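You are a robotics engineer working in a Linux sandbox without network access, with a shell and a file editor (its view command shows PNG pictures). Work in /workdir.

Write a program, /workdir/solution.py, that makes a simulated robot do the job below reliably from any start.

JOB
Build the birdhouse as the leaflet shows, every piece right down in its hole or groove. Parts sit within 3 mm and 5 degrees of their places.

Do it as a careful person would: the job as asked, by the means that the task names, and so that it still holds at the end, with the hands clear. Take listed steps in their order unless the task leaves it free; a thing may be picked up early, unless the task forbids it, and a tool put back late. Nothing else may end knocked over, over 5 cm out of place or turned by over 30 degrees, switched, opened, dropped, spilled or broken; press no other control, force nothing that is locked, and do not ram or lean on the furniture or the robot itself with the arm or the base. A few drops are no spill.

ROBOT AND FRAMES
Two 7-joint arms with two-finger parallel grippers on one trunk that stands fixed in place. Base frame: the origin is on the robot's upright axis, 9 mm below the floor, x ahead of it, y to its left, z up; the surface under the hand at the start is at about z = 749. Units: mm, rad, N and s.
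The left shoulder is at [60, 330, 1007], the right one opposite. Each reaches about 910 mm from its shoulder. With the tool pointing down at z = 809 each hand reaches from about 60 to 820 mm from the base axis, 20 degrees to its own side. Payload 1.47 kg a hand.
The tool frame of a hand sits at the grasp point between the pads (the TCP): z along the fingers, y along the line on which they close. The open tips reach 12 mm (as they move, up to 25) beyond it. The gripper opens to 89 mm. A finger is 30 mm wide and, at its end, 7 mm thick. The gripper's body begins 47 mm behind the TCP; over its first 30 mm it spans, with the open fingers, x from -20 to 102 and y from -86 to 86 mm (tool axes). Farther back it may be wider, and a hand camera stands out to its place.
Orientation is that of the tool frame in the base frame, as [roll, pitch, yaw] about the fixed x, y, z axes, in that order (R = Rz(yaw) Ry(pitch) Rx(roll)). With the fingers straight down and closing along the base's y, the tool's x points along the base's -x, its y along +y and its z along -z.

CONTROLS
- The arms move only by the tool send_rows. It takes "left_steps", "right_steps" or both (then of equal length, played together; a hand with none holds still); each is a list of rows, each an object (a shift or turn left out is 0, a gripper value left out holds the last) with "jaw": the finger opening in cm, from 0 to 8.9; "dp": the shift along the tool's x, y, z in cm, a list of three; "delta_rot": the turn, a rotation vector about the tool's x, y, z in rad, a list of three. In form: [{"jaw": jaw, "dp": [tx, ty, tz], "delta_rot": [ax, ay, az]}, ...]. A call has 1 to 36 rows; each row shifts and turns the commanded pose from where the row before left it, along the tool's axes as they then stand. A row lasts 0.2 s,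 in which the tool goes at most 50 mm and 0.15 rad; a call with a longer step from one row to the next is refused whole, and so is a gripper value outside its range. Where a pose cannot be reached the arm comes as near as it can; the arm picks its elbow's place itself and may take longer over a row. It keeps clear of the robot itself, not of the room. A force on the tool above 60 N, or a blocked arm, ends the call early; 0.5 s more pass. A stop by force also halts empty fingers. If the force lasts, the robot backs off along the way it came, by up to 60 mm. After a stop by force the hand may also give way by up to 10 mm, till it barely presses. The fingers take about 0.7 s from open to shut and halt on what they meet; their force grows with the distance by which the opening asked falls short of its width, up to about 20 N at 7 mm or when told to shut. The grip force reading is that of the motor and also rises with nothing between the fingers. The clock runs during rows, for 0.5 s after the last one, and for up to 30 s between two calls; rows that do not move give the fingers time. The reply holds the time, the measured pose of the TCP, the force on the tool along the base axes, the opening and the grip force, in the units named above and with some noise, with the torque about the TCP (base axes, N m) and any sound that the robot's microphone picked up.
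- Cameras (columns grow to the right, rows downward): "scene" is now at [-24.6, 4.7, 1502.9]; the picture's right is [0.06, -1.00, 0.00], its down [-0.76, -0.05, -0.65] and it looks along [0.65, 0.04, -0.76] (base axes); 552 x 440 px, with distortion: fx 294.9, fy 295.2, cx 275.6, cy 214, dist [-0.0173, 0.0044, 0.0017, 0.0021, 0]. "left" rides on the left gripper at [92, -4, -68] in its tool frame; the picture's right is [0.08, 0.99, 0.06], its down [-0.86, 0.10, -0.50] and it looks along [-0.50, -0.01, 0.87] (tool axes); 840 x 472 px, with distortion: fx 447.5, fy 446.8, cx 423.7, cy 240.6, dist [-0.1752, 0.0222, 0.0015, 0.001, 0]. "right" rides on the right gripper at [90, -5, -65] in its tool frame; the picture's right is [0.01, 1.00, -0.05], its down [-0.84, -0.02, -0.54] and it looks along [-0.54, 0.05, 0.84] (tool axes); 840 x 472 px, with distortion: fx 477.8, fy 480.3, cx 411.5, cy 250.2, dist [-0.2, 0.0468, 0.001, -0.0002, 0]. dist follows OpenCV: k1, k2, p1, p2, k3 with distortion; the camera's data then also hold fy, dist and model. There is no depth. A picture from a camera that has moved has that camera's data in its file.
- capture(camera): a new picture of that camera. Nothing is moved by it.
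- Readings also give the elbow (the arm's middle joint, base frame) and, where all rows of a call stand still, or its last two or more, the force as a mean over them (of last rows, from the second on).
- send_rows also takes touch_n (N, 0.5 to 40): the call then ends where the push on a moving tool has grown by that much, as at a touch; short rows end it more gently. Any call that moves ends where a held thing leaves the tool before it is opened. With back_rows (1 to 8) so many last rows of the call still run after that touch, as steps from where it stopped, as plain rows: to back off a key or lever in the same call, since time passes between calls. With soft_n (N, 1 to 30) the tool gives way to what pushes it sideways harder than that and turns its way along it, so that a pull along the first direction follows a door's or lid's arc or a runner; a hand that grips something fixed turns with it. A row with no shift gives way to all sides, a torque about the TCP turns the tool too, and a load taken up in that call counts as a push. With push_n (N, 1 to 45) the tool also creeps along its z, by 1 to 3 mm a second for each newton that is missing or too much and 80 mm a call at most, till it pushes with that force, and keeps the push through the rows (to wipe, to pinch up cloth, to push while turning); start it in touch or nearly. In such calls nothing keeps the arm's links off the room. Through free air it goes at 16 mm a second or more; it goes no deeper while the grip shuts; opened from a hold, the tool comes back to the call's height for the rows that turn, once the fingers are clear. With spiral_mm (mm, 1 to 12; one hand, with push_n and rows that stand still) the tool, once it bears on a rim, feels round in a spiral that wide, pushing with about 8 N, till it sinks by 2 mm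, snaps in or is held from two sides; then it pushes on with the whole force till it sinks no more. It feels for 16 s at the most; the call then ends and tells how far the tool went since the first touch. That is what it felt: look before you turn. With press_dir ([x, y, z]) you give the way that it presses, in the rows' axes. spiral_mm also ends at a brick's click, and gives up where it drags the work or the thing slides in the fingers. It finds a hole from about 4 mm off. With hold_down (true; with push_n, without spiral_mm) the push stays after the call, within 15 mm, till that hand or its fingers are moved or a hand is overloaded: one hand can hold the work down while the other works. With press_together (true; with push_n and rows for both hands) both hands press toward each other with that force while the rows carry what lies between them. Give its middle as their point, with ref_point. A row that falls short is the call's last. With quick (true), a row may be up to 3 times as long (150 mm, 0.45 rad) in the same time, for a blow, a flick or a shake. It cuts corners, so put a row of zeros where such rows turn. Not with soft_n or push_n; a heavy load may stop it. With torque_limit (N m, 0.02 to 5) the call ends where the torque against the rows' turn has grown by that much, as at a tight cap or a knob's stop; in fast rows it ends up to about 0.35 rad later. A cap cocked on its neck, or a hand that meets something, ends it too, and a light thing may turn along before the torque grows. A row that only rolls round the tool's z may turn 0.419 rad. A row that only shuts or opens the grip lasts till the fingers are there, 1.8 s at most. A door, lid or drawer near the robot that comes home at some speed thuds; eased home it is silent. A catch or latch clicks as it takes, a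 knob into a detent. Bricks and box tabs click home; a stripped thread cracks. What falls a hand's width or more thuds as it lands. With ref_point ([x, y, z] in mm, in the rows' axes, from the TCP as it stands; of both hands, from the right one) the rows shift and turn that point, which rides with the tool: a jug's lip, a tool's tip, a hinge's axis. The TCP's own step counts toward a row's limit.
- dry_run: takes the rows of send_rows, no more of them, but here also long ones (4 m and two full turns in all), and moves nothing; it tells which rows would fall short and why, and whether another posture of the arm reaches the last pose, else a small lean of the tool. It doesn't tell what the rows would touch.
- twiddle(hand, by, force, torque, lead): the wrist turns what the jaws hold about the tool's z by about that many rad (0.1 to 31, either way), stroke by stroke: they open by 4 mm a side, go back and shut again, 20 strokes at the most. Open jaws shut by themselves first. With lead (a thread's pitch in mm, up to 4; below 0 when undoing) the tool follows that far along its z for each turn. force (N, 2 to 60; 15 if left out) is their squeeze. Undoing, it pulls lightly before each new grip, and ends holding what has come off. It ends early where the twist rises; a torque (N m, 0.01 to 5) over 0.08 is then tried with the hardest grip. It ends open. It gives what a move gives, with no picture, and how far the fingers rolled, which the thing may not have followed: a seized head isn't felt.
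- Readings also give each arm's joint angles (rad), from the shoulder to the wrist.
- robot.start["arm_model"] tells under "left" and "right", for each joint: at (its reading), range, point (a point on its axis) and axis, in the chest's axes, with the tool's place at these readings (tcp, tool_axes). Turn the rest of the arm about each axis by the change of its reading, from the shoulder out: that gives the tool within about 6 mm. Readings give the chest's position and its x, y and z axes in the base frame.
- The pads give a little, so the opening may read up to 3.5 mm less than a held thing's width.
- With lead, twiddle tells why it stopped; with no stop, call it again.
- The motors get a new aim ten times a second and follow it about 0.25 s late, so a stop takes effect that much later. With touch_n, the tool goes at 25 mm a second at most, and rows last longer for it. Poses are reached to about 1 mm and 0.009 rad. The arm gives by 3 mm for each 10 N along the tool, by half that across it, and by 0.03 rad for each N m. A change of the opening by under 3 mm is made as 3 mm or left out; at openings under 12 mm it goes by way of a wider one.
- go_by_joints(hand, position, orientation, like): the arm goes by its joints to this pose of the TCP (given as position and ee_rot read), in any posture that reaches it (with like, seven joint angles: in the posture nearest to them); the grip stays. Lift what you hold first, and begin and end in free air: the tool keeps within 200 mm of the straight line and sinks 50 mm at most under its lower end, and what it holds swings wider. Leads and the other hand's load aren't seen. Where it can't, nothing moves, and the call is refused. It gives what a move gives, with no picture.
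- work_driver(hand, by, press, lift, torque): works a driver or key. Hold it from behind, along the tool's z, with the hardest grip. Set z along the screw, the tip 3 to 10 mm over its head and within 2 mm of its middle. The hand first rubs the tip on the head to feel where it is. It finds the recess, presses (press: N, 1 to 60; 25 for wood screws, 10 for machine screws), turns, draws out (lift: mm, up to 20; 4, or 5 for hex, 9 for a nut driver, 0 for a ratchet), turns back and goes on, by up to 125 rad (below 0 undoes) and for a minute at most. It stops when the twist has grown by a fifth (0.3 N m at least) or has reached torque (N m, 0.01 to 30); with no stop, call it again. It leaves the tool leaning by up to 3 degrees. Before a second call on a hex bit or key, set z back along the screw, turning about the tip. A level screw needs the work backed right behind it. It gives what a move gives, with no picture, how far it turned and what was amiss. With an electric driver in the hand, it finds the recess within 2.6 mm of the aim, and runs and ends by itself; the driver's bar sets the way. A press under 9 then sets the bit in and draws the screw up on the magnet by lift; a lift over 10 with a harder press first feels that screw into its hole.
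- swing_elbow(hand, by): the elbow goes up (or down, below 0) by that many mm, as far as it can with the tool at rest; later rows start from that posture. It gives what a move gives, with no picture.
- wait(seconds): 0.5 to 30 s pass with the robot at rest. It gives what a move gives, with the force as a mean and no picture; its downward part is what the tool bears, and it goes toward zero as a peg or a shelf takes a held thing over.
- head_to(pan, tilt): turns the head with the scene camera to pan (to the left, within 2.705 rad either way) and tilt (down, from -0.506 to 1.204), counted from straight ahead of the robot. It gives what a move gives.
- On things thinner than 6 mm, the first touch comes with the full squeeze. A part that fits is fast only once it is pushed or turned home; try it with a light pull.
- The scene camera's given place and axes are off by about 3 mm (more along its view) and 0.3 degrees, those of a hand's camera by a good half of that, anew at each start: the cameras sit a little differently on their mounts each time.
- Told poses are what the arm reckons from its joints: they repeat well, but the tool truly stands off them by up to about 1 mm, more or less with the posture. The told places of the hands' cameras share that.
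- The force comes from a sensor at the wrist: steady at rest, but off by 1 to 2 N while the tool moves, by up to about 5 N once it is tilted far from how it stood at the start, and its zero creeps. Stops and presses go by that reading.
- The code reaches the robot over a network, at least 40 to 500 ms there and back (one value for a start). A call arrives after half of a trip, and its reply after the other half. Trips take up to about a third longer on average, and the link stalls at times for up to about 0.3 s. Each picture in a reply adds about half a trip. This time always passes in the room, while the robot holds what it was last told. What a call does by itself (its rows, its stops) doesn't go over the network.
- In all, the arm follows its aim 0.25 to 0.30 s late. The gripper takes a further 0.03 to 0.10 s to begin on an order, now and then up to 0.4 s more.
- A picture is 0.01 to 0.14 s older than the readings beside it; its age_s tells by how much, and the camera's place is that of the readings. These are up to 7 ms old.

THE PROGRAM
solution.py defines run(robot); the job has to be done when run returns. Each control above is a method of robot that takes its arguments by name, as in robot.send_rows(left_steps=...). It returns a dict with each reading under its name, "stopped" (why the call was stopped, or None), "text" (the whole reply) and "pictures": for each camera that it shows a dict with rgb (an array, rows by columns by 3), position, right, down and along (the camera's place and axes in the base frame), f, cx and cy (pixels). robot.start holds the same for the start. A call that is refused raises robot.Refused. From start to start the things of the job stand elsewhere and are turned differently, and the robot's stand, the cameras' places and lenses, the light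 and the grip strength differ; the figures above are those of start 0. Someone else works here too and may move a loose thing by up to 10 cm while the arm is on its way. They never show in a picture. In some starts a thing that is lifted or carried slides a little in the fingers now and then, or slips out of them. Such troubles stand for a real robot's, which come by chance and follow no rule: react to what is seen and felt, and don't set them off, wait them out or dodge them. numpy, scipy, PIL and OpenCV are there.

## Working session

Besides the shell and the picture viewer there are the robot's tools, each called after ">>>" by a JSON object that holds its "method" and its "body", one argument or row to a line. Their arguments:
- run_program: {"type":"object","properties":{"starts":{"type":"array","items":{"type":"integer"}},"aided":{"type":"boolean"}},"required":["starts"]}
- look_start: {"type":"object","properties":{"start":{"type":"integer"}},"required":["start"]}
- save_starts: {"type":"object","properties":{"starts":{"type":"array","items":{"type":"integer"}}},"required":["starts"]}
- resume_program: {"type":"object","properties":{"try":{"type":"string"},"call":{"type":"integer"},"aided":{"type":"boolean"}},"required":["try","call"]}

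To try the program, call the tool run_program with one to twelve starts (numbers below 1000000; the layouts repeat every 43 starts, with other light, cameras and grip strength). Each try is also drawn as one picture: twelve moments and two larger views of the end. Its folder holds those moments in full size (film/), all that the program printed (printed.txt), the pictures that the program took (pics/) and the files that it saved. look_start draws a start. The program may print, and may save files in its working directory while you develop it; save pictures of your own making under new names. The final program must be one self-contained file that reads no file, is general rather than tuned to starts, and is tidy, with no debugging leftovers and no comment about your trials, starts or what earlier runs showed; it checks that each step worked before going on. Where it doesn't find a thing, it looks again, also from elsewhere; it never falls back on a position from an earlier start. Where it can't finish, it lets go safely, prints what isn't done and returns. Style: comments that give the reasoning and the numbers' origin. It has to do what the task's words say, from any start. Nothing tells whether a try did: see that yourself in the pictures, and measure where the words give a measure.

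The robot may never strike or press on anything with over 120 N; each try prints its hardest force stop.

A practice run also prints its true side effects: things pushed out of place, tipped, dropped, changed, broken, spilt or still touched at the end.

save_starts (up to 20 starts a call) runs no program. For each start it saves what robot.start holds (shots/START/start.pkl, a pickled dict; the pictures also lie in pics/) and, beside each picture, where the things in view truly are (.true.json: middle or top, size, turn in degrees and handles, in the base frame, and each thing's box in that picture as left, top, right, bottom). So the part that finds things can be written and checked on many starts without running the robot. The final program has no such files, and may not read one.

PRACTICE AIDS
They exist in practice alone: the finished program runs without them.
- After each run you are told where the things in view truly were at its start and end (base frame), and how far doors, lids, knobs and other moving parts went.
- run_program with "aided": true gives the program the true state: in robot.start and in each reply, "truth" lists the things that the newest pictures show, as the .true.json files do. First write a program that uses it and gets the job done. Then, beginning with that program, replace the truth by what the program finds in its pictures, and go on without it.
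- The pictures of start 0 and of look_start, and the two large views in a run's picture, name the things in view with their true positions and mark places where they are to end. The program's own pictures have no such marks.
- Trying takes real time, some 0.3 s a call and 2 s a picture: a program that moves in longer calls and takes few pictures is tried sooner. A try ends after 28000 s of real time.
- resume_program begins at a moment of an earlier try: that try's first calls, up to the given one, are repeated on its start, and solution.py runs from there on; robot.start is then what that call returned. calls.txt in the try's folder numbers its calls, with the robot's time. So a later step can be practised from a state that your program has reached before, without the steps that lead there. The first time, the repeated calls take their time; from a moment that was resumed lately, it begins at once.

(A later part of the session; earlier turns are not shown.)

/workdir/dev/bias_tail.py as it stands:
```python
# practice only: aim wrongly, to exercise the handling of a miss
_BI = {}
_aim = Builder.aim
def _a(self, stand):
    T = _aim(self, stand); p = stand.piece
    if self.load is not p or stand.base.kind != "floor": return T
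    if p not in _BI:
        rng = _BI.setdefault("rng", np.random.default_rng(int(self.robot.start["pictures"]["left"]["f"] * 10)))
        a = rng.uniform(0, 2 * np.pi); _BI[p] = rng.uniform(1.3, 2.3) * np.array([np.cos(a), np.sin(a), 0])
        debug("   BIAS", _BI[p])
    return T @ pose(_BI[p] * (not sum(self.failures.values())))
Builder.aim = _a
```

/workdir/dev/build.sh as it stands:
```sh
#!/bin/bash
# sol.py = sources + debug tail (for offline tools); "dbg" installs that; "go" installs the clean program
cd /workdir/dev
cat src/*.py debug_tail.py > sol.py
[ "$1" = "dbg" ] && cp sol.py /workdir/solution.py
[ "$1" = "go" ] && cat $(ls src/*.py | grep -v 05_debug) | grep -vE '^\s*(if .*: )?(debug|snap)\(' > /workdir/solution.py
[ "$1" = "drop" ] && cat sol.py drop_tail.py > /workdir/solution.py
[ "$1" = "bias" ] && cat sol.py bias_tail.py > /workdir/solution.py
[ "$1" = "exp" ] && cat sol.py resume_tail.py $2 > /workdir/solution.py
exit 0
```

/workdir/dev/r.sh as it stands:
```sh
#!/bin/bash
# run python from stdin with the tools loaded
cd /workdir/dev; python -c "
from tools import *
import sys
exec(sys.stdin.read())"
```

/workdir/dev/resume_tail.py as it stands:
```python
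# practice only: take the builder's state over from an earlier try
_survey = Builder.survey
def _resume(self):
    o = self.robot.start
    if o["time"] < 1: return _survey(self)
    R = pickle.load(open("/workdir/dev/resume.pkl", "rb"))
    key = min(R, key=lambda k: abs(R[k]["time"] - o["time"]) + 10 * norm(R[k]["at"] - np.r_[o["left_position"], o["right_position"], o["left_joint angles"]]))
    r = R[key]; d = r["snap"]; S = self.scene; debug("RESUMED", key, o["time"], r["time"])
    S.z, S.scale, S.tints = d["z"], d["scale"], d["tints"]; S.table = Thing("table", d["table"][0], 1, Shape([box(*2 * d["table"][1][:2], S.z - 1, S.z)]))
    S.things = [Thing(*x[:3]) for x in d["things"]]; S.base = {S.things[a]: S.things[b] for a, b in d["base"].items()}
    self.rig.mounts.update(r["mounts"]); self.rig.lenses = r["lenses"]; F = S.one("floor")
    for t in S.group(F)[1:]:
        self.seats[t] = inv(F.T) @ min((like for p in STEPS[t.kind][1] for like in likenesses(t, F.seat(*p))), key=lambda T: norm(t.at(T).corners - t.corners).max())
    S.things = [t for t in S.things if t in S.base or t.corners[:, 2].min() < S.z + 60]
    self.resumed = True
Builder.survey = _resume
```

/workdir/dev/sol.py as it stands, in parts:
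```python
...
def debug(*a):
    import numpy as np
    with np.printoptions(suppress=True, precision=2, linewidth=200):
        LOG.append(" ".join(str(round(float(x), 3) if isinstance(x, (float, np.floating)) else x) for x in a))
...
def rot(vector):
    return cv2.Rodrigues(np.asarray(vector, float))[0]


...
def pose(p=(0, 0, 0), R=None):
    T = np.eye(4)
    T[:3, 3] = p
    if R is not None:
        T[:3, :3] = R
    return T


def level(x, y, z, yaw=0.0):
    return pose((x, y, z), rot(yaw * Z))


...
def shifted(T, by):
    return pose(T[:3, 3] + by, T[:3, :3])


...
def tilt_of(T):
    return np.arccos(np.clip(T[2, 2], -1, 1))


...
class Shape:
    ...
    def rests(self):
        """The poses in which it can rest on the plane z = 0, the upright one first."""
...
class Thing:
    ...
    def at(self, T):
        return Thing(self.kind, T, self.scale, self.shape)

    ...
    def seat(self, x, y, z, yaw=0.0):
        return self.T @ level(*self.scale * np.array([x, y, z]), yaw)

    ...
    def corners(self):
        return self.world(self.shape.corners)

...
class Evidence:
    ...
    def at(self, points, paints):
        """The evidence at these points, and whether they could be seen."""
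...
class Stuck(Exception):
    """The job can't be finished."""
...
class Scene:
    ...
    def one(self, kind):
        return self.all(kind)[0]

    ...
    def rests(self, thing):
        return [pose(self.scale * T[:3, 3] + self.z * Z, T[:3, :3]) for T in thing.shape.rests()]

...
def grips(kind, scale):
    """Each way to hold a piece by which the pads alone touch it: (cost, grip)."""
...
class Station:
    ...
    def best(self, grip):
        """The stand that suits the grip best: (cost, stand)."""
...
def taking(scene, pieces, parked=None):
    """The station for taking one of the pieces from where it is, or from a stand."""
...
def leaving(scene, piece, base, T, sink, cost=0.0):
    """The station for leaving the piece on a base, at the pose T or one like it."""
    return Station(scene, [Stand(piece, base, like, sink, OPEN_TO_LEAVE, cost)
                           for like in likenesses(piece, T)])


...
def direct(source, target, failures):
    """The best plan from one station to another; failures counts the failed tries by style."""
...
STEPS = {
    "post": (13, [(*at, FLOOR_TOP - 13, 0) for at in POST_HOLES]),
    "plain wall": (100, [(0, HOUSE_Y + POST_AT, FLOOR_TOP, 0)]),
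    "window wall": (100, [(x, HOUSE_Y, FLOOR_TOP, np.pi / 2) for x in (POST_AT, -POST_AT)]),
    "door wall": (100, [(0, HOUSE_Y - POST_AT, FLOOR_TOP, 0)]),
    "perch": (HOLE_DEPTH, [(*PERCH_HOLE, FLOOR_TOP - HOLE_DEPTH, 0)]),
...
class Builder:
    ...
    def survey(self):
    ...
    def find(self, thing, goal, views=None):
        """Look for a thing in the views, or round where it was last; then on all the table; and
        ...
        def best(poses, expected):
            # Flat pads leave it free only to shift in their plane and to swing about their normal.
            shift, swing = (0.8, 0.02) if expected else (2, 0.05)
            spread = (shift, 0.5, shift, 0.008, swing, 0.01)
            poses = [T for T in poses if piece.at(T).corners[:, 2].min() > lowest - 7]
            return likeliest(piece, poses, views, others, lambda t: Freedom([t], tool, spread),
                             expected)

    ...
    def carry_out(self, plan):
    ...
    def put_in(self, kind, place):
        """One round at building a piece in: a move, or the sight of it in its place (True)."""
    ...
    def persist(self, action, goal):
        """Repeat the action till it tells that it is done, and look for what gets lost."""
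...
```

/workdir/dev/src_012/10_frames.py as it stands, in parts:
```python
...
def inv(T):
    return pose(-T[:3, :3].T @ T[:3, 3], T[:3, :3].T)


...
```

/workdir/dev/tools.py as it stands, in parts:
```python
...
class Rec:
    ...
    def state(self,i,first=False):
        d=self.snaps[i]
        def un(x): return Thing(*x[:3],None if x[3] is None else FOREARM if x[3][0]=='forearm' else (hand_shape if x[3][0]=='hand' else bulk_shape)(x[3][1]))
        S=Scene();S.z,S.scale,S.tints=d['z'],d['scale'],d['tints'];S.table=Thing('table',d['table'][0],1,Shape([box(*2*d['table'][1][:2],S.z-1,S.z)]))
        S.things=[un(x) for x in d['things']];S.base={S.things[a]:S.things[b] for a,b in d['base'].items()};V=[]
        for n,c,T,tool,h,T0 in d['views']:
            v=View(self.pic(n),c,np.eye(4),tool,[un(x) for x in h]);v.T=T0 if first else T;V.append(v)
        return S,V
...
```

```bash
cd /workdir/dev; cp solution_052.py ../solution.py; grep -v "track\|unwound\|^dry\|in fingers\|base " ../runs/057_start278/log.txt | cut -c1-170; sed -n '477,512p' ../runs/039_start156/log.txt | grep -v "track" | cut -c1-150; awk '$2>2556 && $2<2680 && $4=="capture"' ../runs/039_start156/calls.txt | tr '\n' ';'
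```

```text
found leaflet 0.75
   FIND chimney [ 696.   -335.    762.64]
   refound chimney 0.527 [ 702.92 -321.86  762.43] 3.135 free 0.534 [ 702.94 -321.91  762.51] 3.131 #5
chimney (0, 26)
 plan 26.912 ('right', np.float64(23.11790658227845), -2.3) to table [ 397.98 -195.44  772.73] play 14 t 1315.7
   grip 23.2 23.118 [-0.3, 0.7, -0.6] off [ 0.3  -0.42 -0.41]
   measure slid [ 0.15 -0.9  -0.23] [-0.37 -0.03 -0.21] err [-0.38 -0.47 15.2 ] [-0.08  0.28 -0.05] #8
   measure slid [-0.14 -0.98 -0.19] [-0.38  0.26 -0.07] err [-0.69 -0.11  3.09] [-0.1   0.46  0.09] #9
   error [ 0.36 -0.01  4.34] [-0.09 -0.05  0.09]
   down [0.34 0.01 0.17] [-1.2, -0.2, 5.2] False
   measure slid [ 0.26 -1.35 -0.54] [-0.29 -0.34 -0.35] err [ 0.81 -0.43  0.01] [ 0.11 -0.43 -0.16] #10
   FIND chimney [ 377.89 -195.79  761.68] #11
   refound chimney 0.548 [ 379.89 -196.51  750.99] 1.503 free 0.549 [ 379.89 -196.52  750.99] 1.503 #16
 plan 4.842 ('left', np.float64(27.321162324510897), -1.05) to floor [451.51   6.78 955.68] play 14 t 1461.6
   route lacks 26.996
   grip 27.1 27.321 [0.2, 0.9, -0.3] off [-0.36  1.32  0.31]
   measure slid [-1.03 -0.09 -0.2 ] [-0.66 -0.19 -0.1 ] err [-0.19 -1.76 29.66] [-0.56 -0.1  -0.26] #19
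   measure slid [-1.11 -0.08 -0.03] [-0.6  -0.19 -0.1 ] err [-0.31  0.67 17.13] [0.04 0.4  0.06] #20
   error [-0.62 -0.33 17.06] [ 0.04 -0.12 -0.02]
   down [-0.31 -0.59  0.57] [-0.2, 1.4, 4.5] False
   measure slid [-0.91 -0.02 -0.37] [-0.62  0.08 -0.13] err [-0.78 -0.98  0.73] [-0.24  0.24  0.07] #21
   check 0.681 0.6 [-0.41  0.17  0.1 ] [ 0.12 -0.77  0.1 ] #22
DONE
perch (0, -62)
 plan 0.975 ('right', np.float64(25.869218435221235), 0.3) to floor [ 604.17 -122.15  744.04] play 14 t 2556.2
   TRUTH MOVED birdhouse leaflet [35. -7.  0.]
   grip 25.6 25.869 [1.4, 1.1, -1.8] off [ 0.18 -0.24 -0.5 ]
   DROP perch 16 17
   HEARD ['heard: thud']
   TROUBLE the perch slipped out of the fingers
   FIND perch [ 604.18 -121.42  927.85] #238
   refound perch 0.571 [ 648.84 -196.41  762.85] 3.126 free 0.583 [ 648.81 -196.45  762.84] 3.125 #246
 STROKE right 5 0 slide [ 648.84 -196.41  762.85] [ 616.84 -212.41  762.85]
   touched [-0.84  0.41 -0.63]
   FIND perch [ 616.84 -212.41  762.85] #247
   refound perch 0.592 [ 616.4  -211.37  762.86] 3.123 free 0.589 [ 616.42 -211.36  762.86] 3.123 #255
 STROKE right 4 0 slide [ 616.4  -211.37  762.86] [ 616.4  -235.37  762.86]
   touched [ 0.9  -1.33 -0.53]
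   FIND perch [ 616.4  -235.37  762.86] #256
   refound post rack 0.322 [ 704.09 -337.66  747.48]
1026 2556.6 s capture;1027 2557.0 s capture;1036 2580.0 s capture;1039 2585.7 s capture;1052 2618.3 s capture;1056 2627.8 s capture;1062 2641.0 s capture;1066 2648.3 s capture;1068 2653.5 s capture;
```

```bash
cd /workdir/dev && cat > e156.py <<'E'
def _resume156(self):
    _resume(self); S = self.scene; F = S.one("floor"); w = S.one("door wall")
    w.T = F.seat(*STEPS["door wall"][1][0]); S.base[w] = F; self.seats[w] = inv(F.T) @ w.T
    p = S.one("perch"); S.base.pop(p, None); goal = F.seat(*STEPS["perch"][1][0]); p.T = shifted(goal, 150 * Z)
    self.find(p, goal)
Builder.survey = _resume156
Builder.clear_ahead = lambda self, kind: None
_undone = Builder.undone
Builder.undone = lambda self: [u for u in _undone(self) if u[0] == "perch"]
E
./build.sh exp e156.py
```

```text
(no output)
```

>>> {"method": "resume_program", "body": {
  "try": "039_start156",
  "call": 1067
}}

```text
refused: try: one of 052_start271, 052_start275, 053_start280, 053_start281, 053_start279, 053_start282, 053_start277, 053_start278, 054_start278, 055_start278, 056_start278, 057_start278
```

```bash
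cd /workdir/dev && cat > e282.py <<'E'
def _build(self):
    self.survey(); S = self.scene; p = S.one("perch"); place = STEPS["perch"][1][0]; goal = S.one("floor").seat(*place)
    def put(rest, spot):
        rest = shifted(rest, (S.z - p.at(rest).corners[:, 2].min()) * Z - p.at(rest).middle * (1, 1, 0)); src = taking(S, [p])
        plan = min((direct(src, leaving(S, p, S.table, level(*spot, 0, a) @ rest, 0), self.failures) for a in np.arange(8) * np.pi / 4), key=lambda q: q.cost)
        self.carry_out(plan); self.find(p, goal)
    put(S.rests(p)[1], (430, 20)); put(pose(R=rot(2.9 * X)), (480, -20))
    debug("NOW THE NORMAL CODE", tilt_of(p.T))
    self.persist(lambda: self.put_in("perch", place), place); debug("DONE"); raise Stuck("this experiment ends")
Builder.build = _build
E
./build.sh; cat sol.py e282.py > ../solution.py
```

```text
(no output)
```

>>> {"method": "resume_program", "body": {
  "try": "053_start282",
  "call": 2
}}

```text
start 282: the program ran to its end; ended at 289 s after 115 calls; force stops 0; side effects: none; picture: runs/058_start282/film.png
truly, at the start (base frame, mm): birdhouse floor middle [674.0, 66.0, 757.0], turned -5.0 degrees; grooved corner post middle [674.0, -89.0, 815.0], turned 118.0 degrees; grooved corner post middle [702.0, -147.0, 815.0], turned 116.0 degrees; grooved corner post middle [729.0, -205.0, 815.0], turned 113.0 degrees; grooved corner post middle [757.0, -262.0, 815.0], turned 116.0 degrees; pink door wall middle [659.0, 255.0, 804.0], turned 98.0 degrees; cream window wall middle [642.0, 378.0, 804.0], turned 98.0 degrees; green plain wall middle [729.0, 390.0, 804.0], turned 98.0 degrees; cream window wall middle [746.0, 267.0, 804.0], turned 98.0 degrees; picket fence middle [603.0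, -133.0, 781.0], turned 116.0 degrees; picket fence middle [679.0, -290.0, 781.0], turned 116.0 degrees; yellow perch middle [416.0, 0.0, 773.0], turned 76.0 degrees; pine ceiling board middle [456.0, -203.0, 762.0], turned 76.0 degrees; blue roof middle [507.0, 274.0, 789.0], turned 114.0 degrees; red chimney middle [737.0, -379.0, 768.0], turned 154.0 degrees; post block middle [676.0, -195.0, 758.0], turned -64.0 degrees
truly, at the end (base frame, mm): birdhouse floor middle [674.0, 66.0, 757.0], turned -5.0 degrees; grooved corner post middle [674.0, -89.0, 815.0], turned 118.0 degrees; grooved corner post middle [702.0, -147.0, 815.0], turned 116.0 degrees; grooved corner post middle [729.0, -205.0, 815.0], turned 113.0 degrees; grooved corner post middle [757.0, -262.0, 815.0], turned 116.0 degrees; pink door wall middle [659.0, 255.0, 804.0], turned 98.0 degrees; cream window wall middle [642.0, 378.0, 804.0], turned 98.0 degrees; green plain wall middle [729.0, 390.0, 804.0], turned 98.0 degrees; cream window wall middle [746.0, 267.0, 804.0], turned 98.0 degrees; picket fence middle [603.0, -133.0, 781.0], turned 116.0 degrees; picket fence middle [679.0, -290.0, 781.0], turned 116.0 degrees; yellow perch middle [431.0, 21.0, 756.0], turned 66.0 degrees; pine ceiling board middle [456.0, -203.0, 762.0], turned 76.0 degrees; blue roof middle [507.0, 274.0, 789.0], turned 114.0 degrees; red chimney middle [737.0, -379.0, 768.0], turned 154.0 degrees
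, target.base.kind, target.T[:3, 3], "play", source and source.play, "t", self.rig.reading["time"])
                              ^^^^^^^^^^
AttributeError: 'NoneType' object has no attribute 'style'

cpu 89 pics 28 calls 115
```

```bash
cd /workdir/dev; ./build.sh go; d=$(ls -d ../runs/*_start282 | tail -1); echo $d; grep -v "track\|unwound\|^dry\|in fingers\|base \|^found\|measure slid" $d/log.txt | cut -c1-170; diff solution_052.py ../solution.py; awk 'length>100' ../solution.py | wc -l
```

```text
../runs/058_start282
   FIND perch [668.64   5.34 782.56] #0
   refound perch 0.692 [414.88  -0.35 773.94] 0.0 free 0.691 [414.92  -0.33 773.98] 0.003 #7
   FIND chimney [676.14  89.94 968.5 ] #8
   refound chimney 0.596 [ 736.66 -379.32  768.61] 0.0 free 0.616 [ 736.81 -379.37  768.6 ] 0.014 #16 #17
 plan 4.458 ('left', np.float64(27.078793125072316), 1.05) to table [404.76  28.2  750.48] play 14 t 143.3
   grip 26.5 27.079 [1.9, 0.8, 1.6] off [-0.59 -0.29  0.28]
   error [-0.21  0.07  3.4 ] [-0.06  0.07  0.11]
   down [-0.12 -0.07  1.13] [-3.8, 2.6, 9.0] False
   FIND perch [429.71  19.37 757.01]
   refound perch 0.637 [430.3   20.45 755.94] 1.356 free 0.641 [430.3   20.45 755.86] 1.355 #30
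Traceback (most recent call last):
  File "solution.py", line 2577, in run
    try: _run(Recorder(robot))
         ~~~~^^^^^^^^^^^^^^^^^
  File "solution.py", line 2532, in run
    builder.build()
    ~~~~~~~~~~~~~^^
  File "solution.py", line 2590, in _build
    put(S.rests(p)[1], (430, 20)); put(pose(R=rot(2.9 * X)), (480, -20))
                                   ~~~^^^^^^^^^^^^^^^^^^^^^^^^^^^^^^^^^^
  File "solution.py", line 2589, in put
    self.carry_out(plan); self.find(p, goal)
    ~~~~~~~~~~~~~~^^^^^^
  File "solution.py", line 2423, in carry_out
    debug(" plan", plan.cost, grip.style, "to", target.base.kind, target.T[:3, 3], "play", source and source.play, "t", self.rig.reading["time"])
                              ^^^^^^^^^^
AttributeError: 'NoneType' object has no attribute 'style'

1255c1255,1256
< LEANS = [0] + [side * lean for lean in (0.15, 0.3, 0.5, 0.65, 0.8, 1.05, 1.3, 1.57, 1.9, 2.3)
---
> LEANS = [0] + [side * lean
>                for lean in (0.15, 0.3, 0.5, 0.65, 0.8, 1.05, 1.3, 1.57, 1.9, 2.3, 2.7, 3.0)
1256a1258,1260
> # No grip clears the table both with a piece on its head and on its side. So it is set down at this
> # tilt, well past the 2.4 rad at which the chimney and the perch balance, and sinks on its side.
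> OVERBALANCED = 2.05
1373a1378,1381
> def head_down(T):
>     return tilt_of(T) > OVERBALANCED - 0.2
> 
> 
1385a1394,1396
>     if head_down(piece.T):
>         leaning = piece.at(pose(R=rot(OVERBALANCED * X)))
>         rests.append(shifted(leaning.T, (scene.z - leaning.corners[:, 2].min()) * Z))
1419a1431,1432
>         if head_down(plan.target.T):
>             return 20  # it remains to be seen how it comes to lie: about two more moves
2333,2336d2345
<             if piece.kind == "perch" and tilt_of(piece.T) > 2.5:  # no grip gets it off its head
<                 ahead = unit(tools[-1][:3, 3] - tools[0][:3, 3])
<                 way = [-30 * ahead, -30 * ahead - 18 * Z, 20 * ahead - 18 * Z]
<                 self.move(hand, [shifted(rig.tool(hand), by) for by in way], 4, touch_n=TOUCH)
2413a2423,2424
>         if head_down(plan.target.T):
>             self.find(plan.target.piece, goal)
0
```

```bash
cd /workdir/dev && ./r.sh <<'E'
r=Rec(282,'058');S,V=r.state(30);p=S.one('perch');src=taking(S,[p])
print(sorted({(g.hand,round(g.width),g.style[2]) for c,g in grips('perch',p.scale) if src.best(g)[0]<np.inf}))
for tilt in (2.55,2.65,2.72):
    rest=pose(R=rot(tilt*X));rest = shifted(rest, (S.z - p.at(rest).corners[:, 2].min()) * Z - p.at(rest).middle * (1, 1, 0))
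    for up in (0,8):
        q=min((direct(src, leaving(S, p, S.table, level(480,-20, up, a) @ rest, 0), Counter()) for a in np.arange(4) * np.pi / 2), key=lambda q: q.cost)
        print(tilt,up,q.cost,q.grip and q.grip.style)
E
```

```text
[('left', 10, 1.3), ('left', 10, 1.57), ('left', 27, 1.05), ('left', 27, 1.3), ('left', 27, 1.57), ('left', 27, 1.9), ('right', 10, -1.57), ('right', 10, -1.3), ('right', 10, 1.3), ('right', 10, 1.57), ('right', 27, -1.9), ('right', 27, -1.57), ('right', 27, -1.3), ('right', 27, -1.05), ('right', 27, -0.8), ('right', 27, -0.65), ('right', 27, 1.05), ('right', 27, 1.3), ('right', 27, 1.57), ('right', 27, 1.9)]
2.55 0 7.044689966873493 ('right', np.float64(9.670997544668685), -1.57)
2.55 8 4.411129928244945 ('right', np.float64(27.078793125072316), -1.57)
2.65 0 7.0465164461627285 ('right', np.float64(9.670997544668685), -1.57)
2.65 8 4.737470406226312 ('right', np.float64(27.078793125072316), -1.57)
2.72 0 7.0487789108003645 ('right', np.float64(9.670997544668685), -1.57)
2.72 8 4.944043272121213 ('right', np.float64(27.078793125072316), -1.9)
```

```bash
cd /workdir/dev && sed -i 's/rot(2.9 \* X)/rot(2.72 * X)/' e282.py && cat sol.py e282.py > ../solution.py
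```

```text
(no output)
```

>>> {"method": "resume_program", "body": {
  "try": "053_start282",
  "call": 2
}}

```text
start 282: the program ran to its end; ended at 639 s after 259 calls; force stops 0; side effects: none; picture: runs/059_start282/film.png
truly, at the start (base frame, mm): birdhouse floor middle [674.0, 66.0, 757.0], turned -5.0 degrees; grooved corner post middle [674.0, -89.0, 815.0], turned 118.0 degrees; grooved corner post middle [702.0, -147.0, 815.0], turned 116.0 degrees; grooved corner post middle [729.0, -205.0, 815.0], turned 113.0 degrees; grooved corner post middle [757.0, -262.0, 815.0], turned 116.0 degrees; pink door wall middle [659.0, 255.0, 804.0], turned 98.0 degrees; cream window wall middle [642.0, 378.0, 804.0], turned 98.0 degrees; green plain wall middle [729.0, 390.0, 804.0], turned 98.0 degrees; cream window wall middle [746.0, 267.0, 804.0], turned 98.0 degrees; picket fence middle [603.0, -133.0, 781.0], turned 116.0 degrees; picket fence middle [679.0, -290.0, 781.0], turned 116.0 degrees; yellow perch middle [416.0, 0.0, 773.0], turned 76.0 degrees; pine ceiling board middle [456.0, -203.0, 762.0], turned 76.0 degrees; blue roof middle [507.0, 274.0, 789.0], turned 114.0 degrees; red chimney middle [737.0, -379.0, 768.0], turned 154.0 degrees; post block middle [676.0, -195.0, 758.0], turned -64.0 degrees
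truly, at the end (base frame, mm): birdhouse floor middle [674.0, 66.0, 757.0], turned -5.0 degrees; grooved corner post middle [674.0, -89.0, 815.0], turned 118.0 degrees; grooved corner post middle [702.0, -147.0, 815.0], turned 116.0 degrees; grooved corner post middle [729.0, -205.0, 815.0], turned 113.0 degrees; grooved corner post middle [757.0, -262.0, 815.0], turned 116.0 degrees; pink door wall middle [659.0, 255.0, 804.0], turned 98.0 degrees; cream window wall middle [642.0, 378.0, 804.0], turned 98.0 degrees; green plain wall middle [729.0, 390.0, 804.0], turned 98.0 degrees; cream window wall middle [746.0, 267.0, 804.0], turned 98.0 degrees; picket fence middle [603.0, -133.0, 781.0], turned 116.0 degrees; picket fence middle [679.0, -290.0, 781.0], turned 116.0 degrees; yellow perch middle [668.0, 6.0, 781.0], turned 33.0 degrees; pine ceiling board middle [456.0, -203.0, 762.0], turned 76.0 degrees; blue roof middle [507.0, 274.0, 789.0], turned 114.0 degrees; red chimney middle [737.0, -379.0, 768.0], turned 154.0 degrees
Stopped, as this experiment ends. Not built in: post, post, post, post, plain wall, window wall, window wall, door wall, fence, fence, ceiling, roof, chimney.
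cpu 129 pics 64 calls 259
```

```bash
cd /workdir/dev; ./build.sh go; d=$(ls -d ../runs/*_start282 | tail -1); echo $d; grep -v "track\|unwound\|^dry\|in fingers\|base \|^found\|measure slid" $d/log.txt | cut -c1-170
```

```text
../runs/059_start282
   FIND perch [668.74   5.27 782.06] #0
   refound perch 0.686 [415.03  -0.37 773.78] 0.0 free 0.683 [415.06  -0.37 773.82] 0.004 #7
   FIND chimney [676.2   89.88 968.21] #8
   refound chimney 0.59 [ 736.58 -379.45  768.31] 0.0 free 0.589 [ 736.61 -379.46  768.37] 0.006 #16 #17
 plan 4.462 ('left', np.float64(27.078634472415395), 1.05) to table [404.76  28.2  750.29] play 14 t 144.6
   grip 26.8 27.079 [1.7, 0.7, 1.7] off [-0.08 -0.26 -0.02]
   error [-0.06 -0.1   3.8 ] [ 0.02 -0.1   0.01]
   down [ 0.06 -0.05  1.18] [-3.7, 2.3, 8.3] False
   FIND perch [429.89  19.88 756.78]
   refound perch 0.632 [430.83  22.08 756.02] 1.352 free 0.634 [430.82  22.05 756.02] 1.352 #30
 plan 6.967 ('right', np.float64(9.6709408830055), -1.57) to table [491.08 -20.   800.25] play 14 t 286.7
   grip 9.5 9.671 [-0.3, 0.2, -0.6] off [ 0.54 -0.66  0.53]
   error [ 0.04 -0.03  4.08] [-0.11  0.06 -0.08]
   down [ 0.29 -0.11  0.62] [-3.6, -1.4, 6.1] False
   FIND perch [480.25 -20.03 775.85]
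   refound perch 0.61 [469.24 -19.22 773.21] 3.135 free 0.614 [469.24 -19.23 773.21] 3.135 #43
NOW THE NORMAL CODE 3.135
 plan 26.254 ('left', np.float64(9.6709408830055), -2.3) to table [494.94   5.31 782.27] play 14 t 419.0
   grip 9.5 9.671 [1.3, 1.1, 1.7] off [-0.27  0.35 -0.29]
   error [-0.34  0.36  4.5 ] [ 0.12 -0.3   0.03]
   down [ 0.2  -0.16  0.79] [-2.6, 2.4, 8.2] False
   FIND perch [471.13   5.17 770.79] #49
   refound perch 0.62 [478.83  -1.65 756.36] 1.35 free 0.617 [478.86  -1.65 756.38] 1.352 #57
 plan 3.736 ('right', np.float64(27.078634472415395), 0.8) to floor [668.82   5.09 753.76] play 14 t 552.0
   grip 27.2 27.079 [-0.7, 0.0, -0.5] off [0.23 0.42 0.52]
   error [-0.25 -0.32 17.96] [-0.01 -0.01  0.03]
   down [-0.46 -0.63 -0.89] [-0.5, 0.0, 2.5] False
   check 0.624 0.587 [-0.09  0.03  0.45] [-0.33 -0.77  0.42] #63
DONE
GAVE UP this experiment ends
```

```bash
cd /workdir/dev && cp -r src src_060 && cp ../solution.py solution_060.py && md5sum ../solution.py && python -m py_compile ../solution.py && grep -nE "debug|snap\(|pickle|open\(|truth" ../solution.py; ls ../runs | grep -E "start(28[3-9]|29[0-9])"; echo checked
```

```text
dceccde5c3fdc0035d7e1a2dd2c510ef  ../solution.py
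1648:    def into_the_open(self):
2332:            stroke = slides.into_the_open()
checked
```

>>> {"method": "run_program", "body": {
  "starts": [283,284,285,286,287,288],
  "aided": false
}}

```text
start 283: the program ran to its end; ended at 827 s after 520 calls; force stops 0; side effects: none; picture: runs/060_start283/film.png
truly, at the start (base frame, mm): birdhouse floor middle [559.0, 102.0, 760.0], turned -73.0 degrees; grooved corner post middle [615.0, -48.0, 820.0], turned 99.0 degrees; grooved corner post middle [625.0, -112.0, 820.0], turned 99.0 degrees; grooved corner post middle [635.0, -177.0, 820.0], turned 99.0 degrees; grooved corner post middle [645.0, -241.0, 820.0], turned 99.0 degrees; pink door wall middle [616.0, 494.0, 808.0], turned 93.0 degrees; cream window wall middle [532.0, 364.0, 808.0], turned 93.0 degrees; green plain wall middle [527.0, 490.0, 808.0], turned 93.0 degrees; cream window wall middle [621.0, 368.0, 808.0], turned 93.0 degrees; picket fence middle [534.0, -69.0, 785.0], turned 99.0 degrees; picket fence middle [561.0, -245.0, 785.0], turned 99.0 degrees; yellow perch middle [365.0, 50.0, 777.0], turned -53.0 degrees; pine ceiling board middle [418.0, -101.0, 766.0], turned 105.0 degrees; blue roof middle [381.0, 374.0, 793.0], turned -84.0 degrees; red chimney middle [613.0, -332.0, 772.0], turned 100.0 degrees; post block middle [586.0, -151.0, 761.0], turned -81.0 degrees
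truly, at the end (base frame, mm): birdhouse floor middle [561.0, 101.0, 760.0], turned -73.0 degrees; grooved corner post middle [622.0, 176.0, 818.0], turned -163.0 degrees; grooved corner post middle [551.0, 40.0, 818.0], turned 17.0 degrees; grooved corner post middle [518.0, 144.0, 818.0], turned -163.0 degrees; pink door wall middle [535.0, 92.0, 820.0], turned -72.0 degrees; cream window wall middle [571.0, 160.0, 820.0], turned 17.0 degrees; picket fence middle [494.0, 28.0, 783.0], turned -73.0 degrees; picket fence middle [465.0, 123.0, 783.0], turned 107.0 degrees; yellow perch middle [503.0, 82.0, 785.0], turned 49.0 degrees; pine ceiling board middle [586.0, 109.0, 886.0], turned -163.0 degrees; blue roof middle [587.0, 109.0, 922.0], turned -73.0 degrees; red chimney middle [586.0, 109.0, 976.0], turned 107.0 degrees; wall block middle [573.0, 429.0, 761.0], turned -87.0 degrees
The birdhouse is built.

start 284: the program ran to its end; ended at 884 s after 535 calls; force stops 0; side effects: none; picture: runs/060_start284/film.png
truly, at the start (base frame, mm): birdhouse floor middle [427.0, -1.0, 755.0], turned 85.0 degrees; grooved corner post middle [621.0, 102.0, 815.0], turned 88.0 degrees; grooved corner post middle [622.0, 168.0, 815.0], turned -92.0 degrees; grooved corner post middle [622.0, 233.0, 815.0], turned -179.0 degrees; grooved corner post middle [622.0, 299.0, 815.0], turned -90.0 degrees; pink door wall middle [575.0, -216.0, 803.0], turned -100.0 degrees; cream window wall middle [554.0, -342.0, 803.0], turned -100.0 degrees; green plain wall middle [487.0, -202.0, 803.0], turned 80.0 degrees; cream window wall middle [466.0, -327.0, 803.0], turned 80.0 degrees; picket fence middle [706.0, 111.0, 780.0], turned -90.0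 degrees; picket fence middle [706.0, 290.0, 780.0], turned -90.0 degrees; yellow perch middle [650.0, -476.0, 772.0], turned 140.0 degrees; pine ceiling board middle [329.0, -298.0, 760.0], turned 172.0 degrees; blue roof middle [466.0, 323.0, 787.0], turned -153.0 degrees; red chimney middle [625.0, -401.0, 766.0], turned 25.0 degrees; wall block middle [521.0, -272.0, 756.0], turned 80.0 degrees
truly, at the end (base frame, mm): birdhouse floor middle [428.0, 0.0, 755.0], turned 85.0 degrees; grooved corner post middle [354.0, 62.0, 813.0], turned 175.0 degrees; grooved corner post middle [343.0, -47.0, 813.0], turned -95.0 degrees; grooved corner post middle [452.0, -57.0, 813.0], turned -96.0 degrees; cream window wall middle [398.0, -51.0, 815.0], turned 174.0 degrees; green plain wall middle [349.0, 8.0, 815.0], turned 84.0 degrees; pine ceiling board middle [403.0, 3.0, 881.0], turned -95.0 degrees; blue roof middle [403.0, 4.0, 918.0], turned -95.0 degrees; red chimney middle [403.0, 4.0, 972.0], turned 175.0 degrees; wall block middle [521.0, -272.0, 756.0], turned 80.0 degrees
The birdhouse is built.

start 285: the program ran to its end; ended at 1197 s after 669 calls; force stops 0; side effects: none; picture: runs/060_start285/film.png
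truly, at the start (base frame, mm): birdhouse floor middle [604.0, -64.0, 746.0], turned 0.0 degrees; grooved corner post middle [767.0, -251.0, 802.0], turned 75.0 degrees; grooved corner post middle [751.0, -310.0, 802.0], turned 75.0 degrees; grooved corner post middle [736.0, -369.0, 802.0], turned 75.0 degrees; grooved corner post middle [720.0, -428.0, 802.0], turned 75.0 degrees; pink door wall middle [766.0, 248.0, 791.0], turned -78.0 degrees; cream window wall middle [684.0, 231.0, 791.0], turned -78.0 degrees; green plain wall middle [790.0, 132.0, 791.0], turned -78.0 degrees; cream window wall middle [709.0, 115.0, 791.0], turned 102.0 degrees; picket fence middle [688.0, -239.0, 770.0], turned 75.0 degrees; picket fence middle [646.0, -400.0, 770.0], turned 75.0 degrees; yellow perch middle [764.0, -140.0, 762.0], turned -37.0 degrees; pine ceiling board middle [511.0, -299.0, 751.0], turned 178.0 degrees; blue roof middle [506.0, 265.0, 777.0], turned 121.0 degrees; red chimney middle [582.0, -415.0, 757.0], turned 165.0 degrees; post block middle [703.0, -329.0, 747.0], turned -105.0 degrees
truly, at the end (base frame, mm): birdhouse floor middle [605.0, -64.0, 746.0], turned 0.0 degrees; grooved corner post middle [554.0, -91.0, 801.0], turned 89.0 degrees; grooved corner post middle [555.0, 11.0, 801.0], turned 1.0 degrees; cream window wall middle [555.0, -40.0, 802.0], turned -91.0 degrees; picket fence middle [559.0, -145.0, 768.0], turned 0.0 degrees; picket fence middle [652.0, -145.0, 768.0], turned 0.0 degrees; yellow perch middle [605.0, -121.0, 770.0], turned 31.0 degrees; blue roof middle [607.0, -39.0, 898.0], turned 0.0 degrees; red chimney middle [607.0, -39.0, 949.0], turned -90.0 degrees
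the post slipped out of the fingers; trying again
the chimney isn't where it was; trying again
The birdhouse is built.

start 286: the program ran to its end; ended at 1075 s after 517 calls; force stops 0; side effects: none; picture: runs/060_start286/film.png
truly, at the start (base frame, mm): birdhouse floor middle [581.0, -37.0, 756.0], turned -116.0 degrees; grooved corner post middle [703.0, -264.0, 813.0], turned 86.0 degrees; grooved corner post middle [699.0, -326.0, 813.0], turned 86.0 degrees; grooved corner post middle [694.0, -387.0, 813.0], turned 86.0 degrees; grooved corner post middle [689.0, -449.0, 813.0], turned 86.0 degrees; pink door wall middle [732.0, 201.0, 802.0], turned 86.0 degrees; cream window wall middle [656.0, 326.0, 802.0], turned 86.0 degrees; green plain wall middle [648.0, 206.0, 802.0], turned -94.0 degrees; cream window wall middle [740.0, 320.0, 802.0], turned -94.0 degrees; picket fence middle [623.0, -266.0, 780.0], turned 86.0 degrees; picket fence middle [610.0, -434.0, 780.0], turned 86.0 degrees; yellow perch middle [456.0, -432.0, 772.0], turned -173.0 degrees; pine ceiling board middle [423.0, -263.0, 762.0], turned -118.0 degrees; blue roof middle [485.0, 256.0, 787.0], turned 171.0 degrees; red chimney middle [770.0, -300.0, 767.0], turned -124.0 degrees; post block middle [654.0, -353.0, 757.0], turned -94.0 degrees
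truly, at the end (base frame, mm): birdhouse floor middle [581.0, -37.0, 756.0], turned -116.0 degrees; grooved corner post middle [627.0, -116.0, 811.0], turned 64.0 degrees; grooved corner post middle [535.0, -71.0, 811.0], turned 65.0 degrees; grooved corner post middle [579.0, 22.0, 811.0], turned 154.0 degrees; grooved corner post middle [672.0, -24.0, 811.0], turned -116.0 degrees; pink door wall middle [557.0, -24.0, 813.0], turned 64.0 degrees; cream window wall middle [581.0, -93.0, 813.0], turned -26.0 degrees; cream window wall middle [626.0, -2.0, 813.0], turned 154.0 degrees; picket fence middle [529.0, 41.0, 778.0], turned -116.0 degrees; picket fence middle [488.0, -43.0, 778.0], turned -116.0 degrees; yellow perch middle [529.0, -11.0, 780.0], turned -141.0 degrees; pine ceiling board middle [604.0, -47.0, 876.0], turned -26.0 degrees; blue roof middle [604.0, -46.0, 910.0], turned -116.0 degrees; red chimney middle [605.0, -46.0, 961.0], turned -26.0 degrees
The birdhouse is built.

start 287: the program ran to its end; ended at 1052 s after 522 calls; force stops 0; side effects: none; picture: runs/060_start287/film.png
truly, at the start (base frame, mm): birdhouse floor middle [586.0, -40.0, 755.0], turned -103.0 degrees; grooved corner post middle [774.0, -230.0, 812.0], turned 58.0 degrees; grooved corner post middle [742.0, -283.0, 812.0], turned 58.0 degrees; grooved corner post middle [709.0, -337.0, 812.0], turned 58.0 degrees; grooved corner post middle [676.0, -390.0, 812.0], turned 58.0 degrees; pink door wall middle [784.0, 270.0, 800.0], turned -102.0 degrees; cream window wall middle [700.0, 287.0, 800.0], turned 78.0 degrees; green plain wall middle [675.0, 168.0, 800.0], turned -102.0 degrees; cream window wall middle [759.0, 151.0,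 800.0], turned 78.0 degrees; picket fence middle [701.0, -195.0, 779.0], turned 58.0 degrees; picket fence middle [612.0, -340.0, 779.0], turned 58.0 degrees; yellow perch middle [551.0, -392.0, 771.0], turned 74.0 degrees; pine ceiling board middle [485.0, -264.0, 760.0], turned -88.0 degrees; blue roof middle [488.0, 248.0, 786.0], turned 97.0 degrees; red chimney middle [435.0, -372.0, 766.0], turned -81.0 degrees; post block middle [689.0, -288.0, 756.0], turned -122.0 degrees
truly, at the end (base frame, mm): birdhouse floor middle [584.0, -38.0, 755.0], turned -105.0 degrees; grooved corner post middle [570.0, 19.0, 810.0], turned 164.0 degrees; grooved corner post middle [544.0, -81.0, 810.0], turned -15.0 degrees; grooved corner post middle [671.0, -8.0, 810.0], turned -15.0 degrees; pink door wall middle [557.0, -31.0, 812.0], turned 75.0 degrees; cream window wall middle [594.0, -95.0, 812.0], turned -15.0 degrees; cream window wall middle [621.0, 5.0, 812.0], turned 165.0 degrees; picket fence middle [516.0, 30.0, 777.0], turned -105.0 degrees; picket fence middle [492.0, -62.0, 777.0], turned -104.0 degrees; yellow perch middle [527.0, -22.0, 778.0], turned 5.0 degrees; pine ceiling board middle [608.0, -44.0, 875.0], turned -105.0 degrees; blue roof middle [608.0, -44.0, 910.0], turned 75.0 degrees; red chimney middle [608.0, -44.0, 962.0], turned -15.0 degrees
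the post slipped out of the fingers; trying again
The birdhouse is built.

start 288: the program ran to its end; ended at 891 s after 541 calls; force stops 0; side effects: none; picture: runs/060_start288/film.png
truly, at the start (base frame, mm): birdhouse floor middle [495.0, 64.0, 759.0], turned -6.0 degrees; grooved corner post middle [566.0, 279.0, 824.0], turned -81.0 degrees; grooved corner post middle [555.0, 349.0, 824.0], turned -81.0 degrees; grooved corner post middle [545.0, 419.0, 824.0], turned -81.0 degrees; grooved corner post middle [534.0, 489.0, 824.0], turned 97.0 degrees; pink door wall middle [758.0, -147.0, 811.0], turned -75.0 degrees; cream window wall middle [795.0, -279.0, 811.0], turned -75.0 degrees; green plain wall middle [701.0, -305.0, 811.0], turned -75.0 degrees; cream window wall middle [665.0, -172.0, 811.0], turned -75.0 degrees; picket fence middle [655.0, 302.0, 786.0], turned -81.0 degrees; picket fence middle [626.0, 493.0, 786.0], turned -81.0 degrees; yellow perch middle [465.0, -140.0, 777.0], turned -134.0 degrees; pine ceiling board middle [514.0, -248.0, 765.0], turned -174.0 degrees; blue roof middle [381.0, 310.0, 794.0], turned -78.0 degrees; red chimney middle [655.0, -381.0, 759.0], turned -67.0 degrees; post block middle [598.0, 391.0, 760.0], turned 99.0 degrees
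truly, at the end (base frame, mm): birdhouse floor middle [495.0, 63.0, 759.0], turned -6.0 degrees; grooved corner post middle [563.0, 144.0, 821.0], turned -6.0 degrees; grooved corner post middle [433.0, 38.0, 821.0], turned 173.0 degrees; grooved corner post middle [446.0, 156.0, 821.0], turned -6.0 degrees; pink door wall middle [492.0, 32.0, 823.0], turned 174.0 degrees; cream window wall middle [439.0, 98.0, 823.0], turned 84.0 degrees; green plain wall middle [505.0, 150.0, 823.0], turned -6.0 degrees; picket fence middle [432.0, -24.0, 784.0], turned -6.0 degrees; picket fence middle [539.0, -35.0, 784.0], turned 174.0 degrees; yellow perch middle [487.0, -3.0, 786.0], turned 87.0 degrees; pine ceiling board middle [499.0, 91.0, 896.0], turned -96.0 degrees; blue roof middle [499.0, 92.0, 935.0], turned 174.0 degrees; red chimney middle [499.0, 91.0, 993.0], turned 174.0 degrees; post block middle [598.0, 391.0, 760.0], turned 99.0 degrees
The birdhouse is built.
```

```bash
cd /workdir/dev && md5sum ../solution.py && ls ../runs | tail -3 && cat > ends.py <<'E'
import cv2,glob,sys,numpy as np
rows=[]
for d in sorted(glob.glob(f'/workdir/runs/{sys.argv[1]}_start*')):
    ims=[cv2.resize(cv2.imread(sorted(glob.glob(d+f'/pics/*_{c}.png'),key=lambda p:int(p.split('/')[-1].split('_')[0]))[-1]),(570,320),interpolation=cv2.INTER_AREA)[:,110:460] for c in('left','right')]
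    f=cv2.imread(d+'/film.png')[680:900,220:420];im=np.hstack([cv2.resize(f,(290,320),interpolation=cv2.INTER_CUBIC)]+ims)
    cv2.putText(im,d[-3:],(5,22),0,.8,(255,255,255),2);rows.append(im)
cv2.imwrite(f'/workdir/dev/ends_{sys.argv[1]}.png',np.vstack([np.hstack(rows[i:i+2]) for i in range(0,len(rows),2)]))
E
python ends.py 060
```

```text
dceccde5c3fdc0035d7e1a2dd2c510ef  ../solution.py
060_start286
060_start287
060_start288
```

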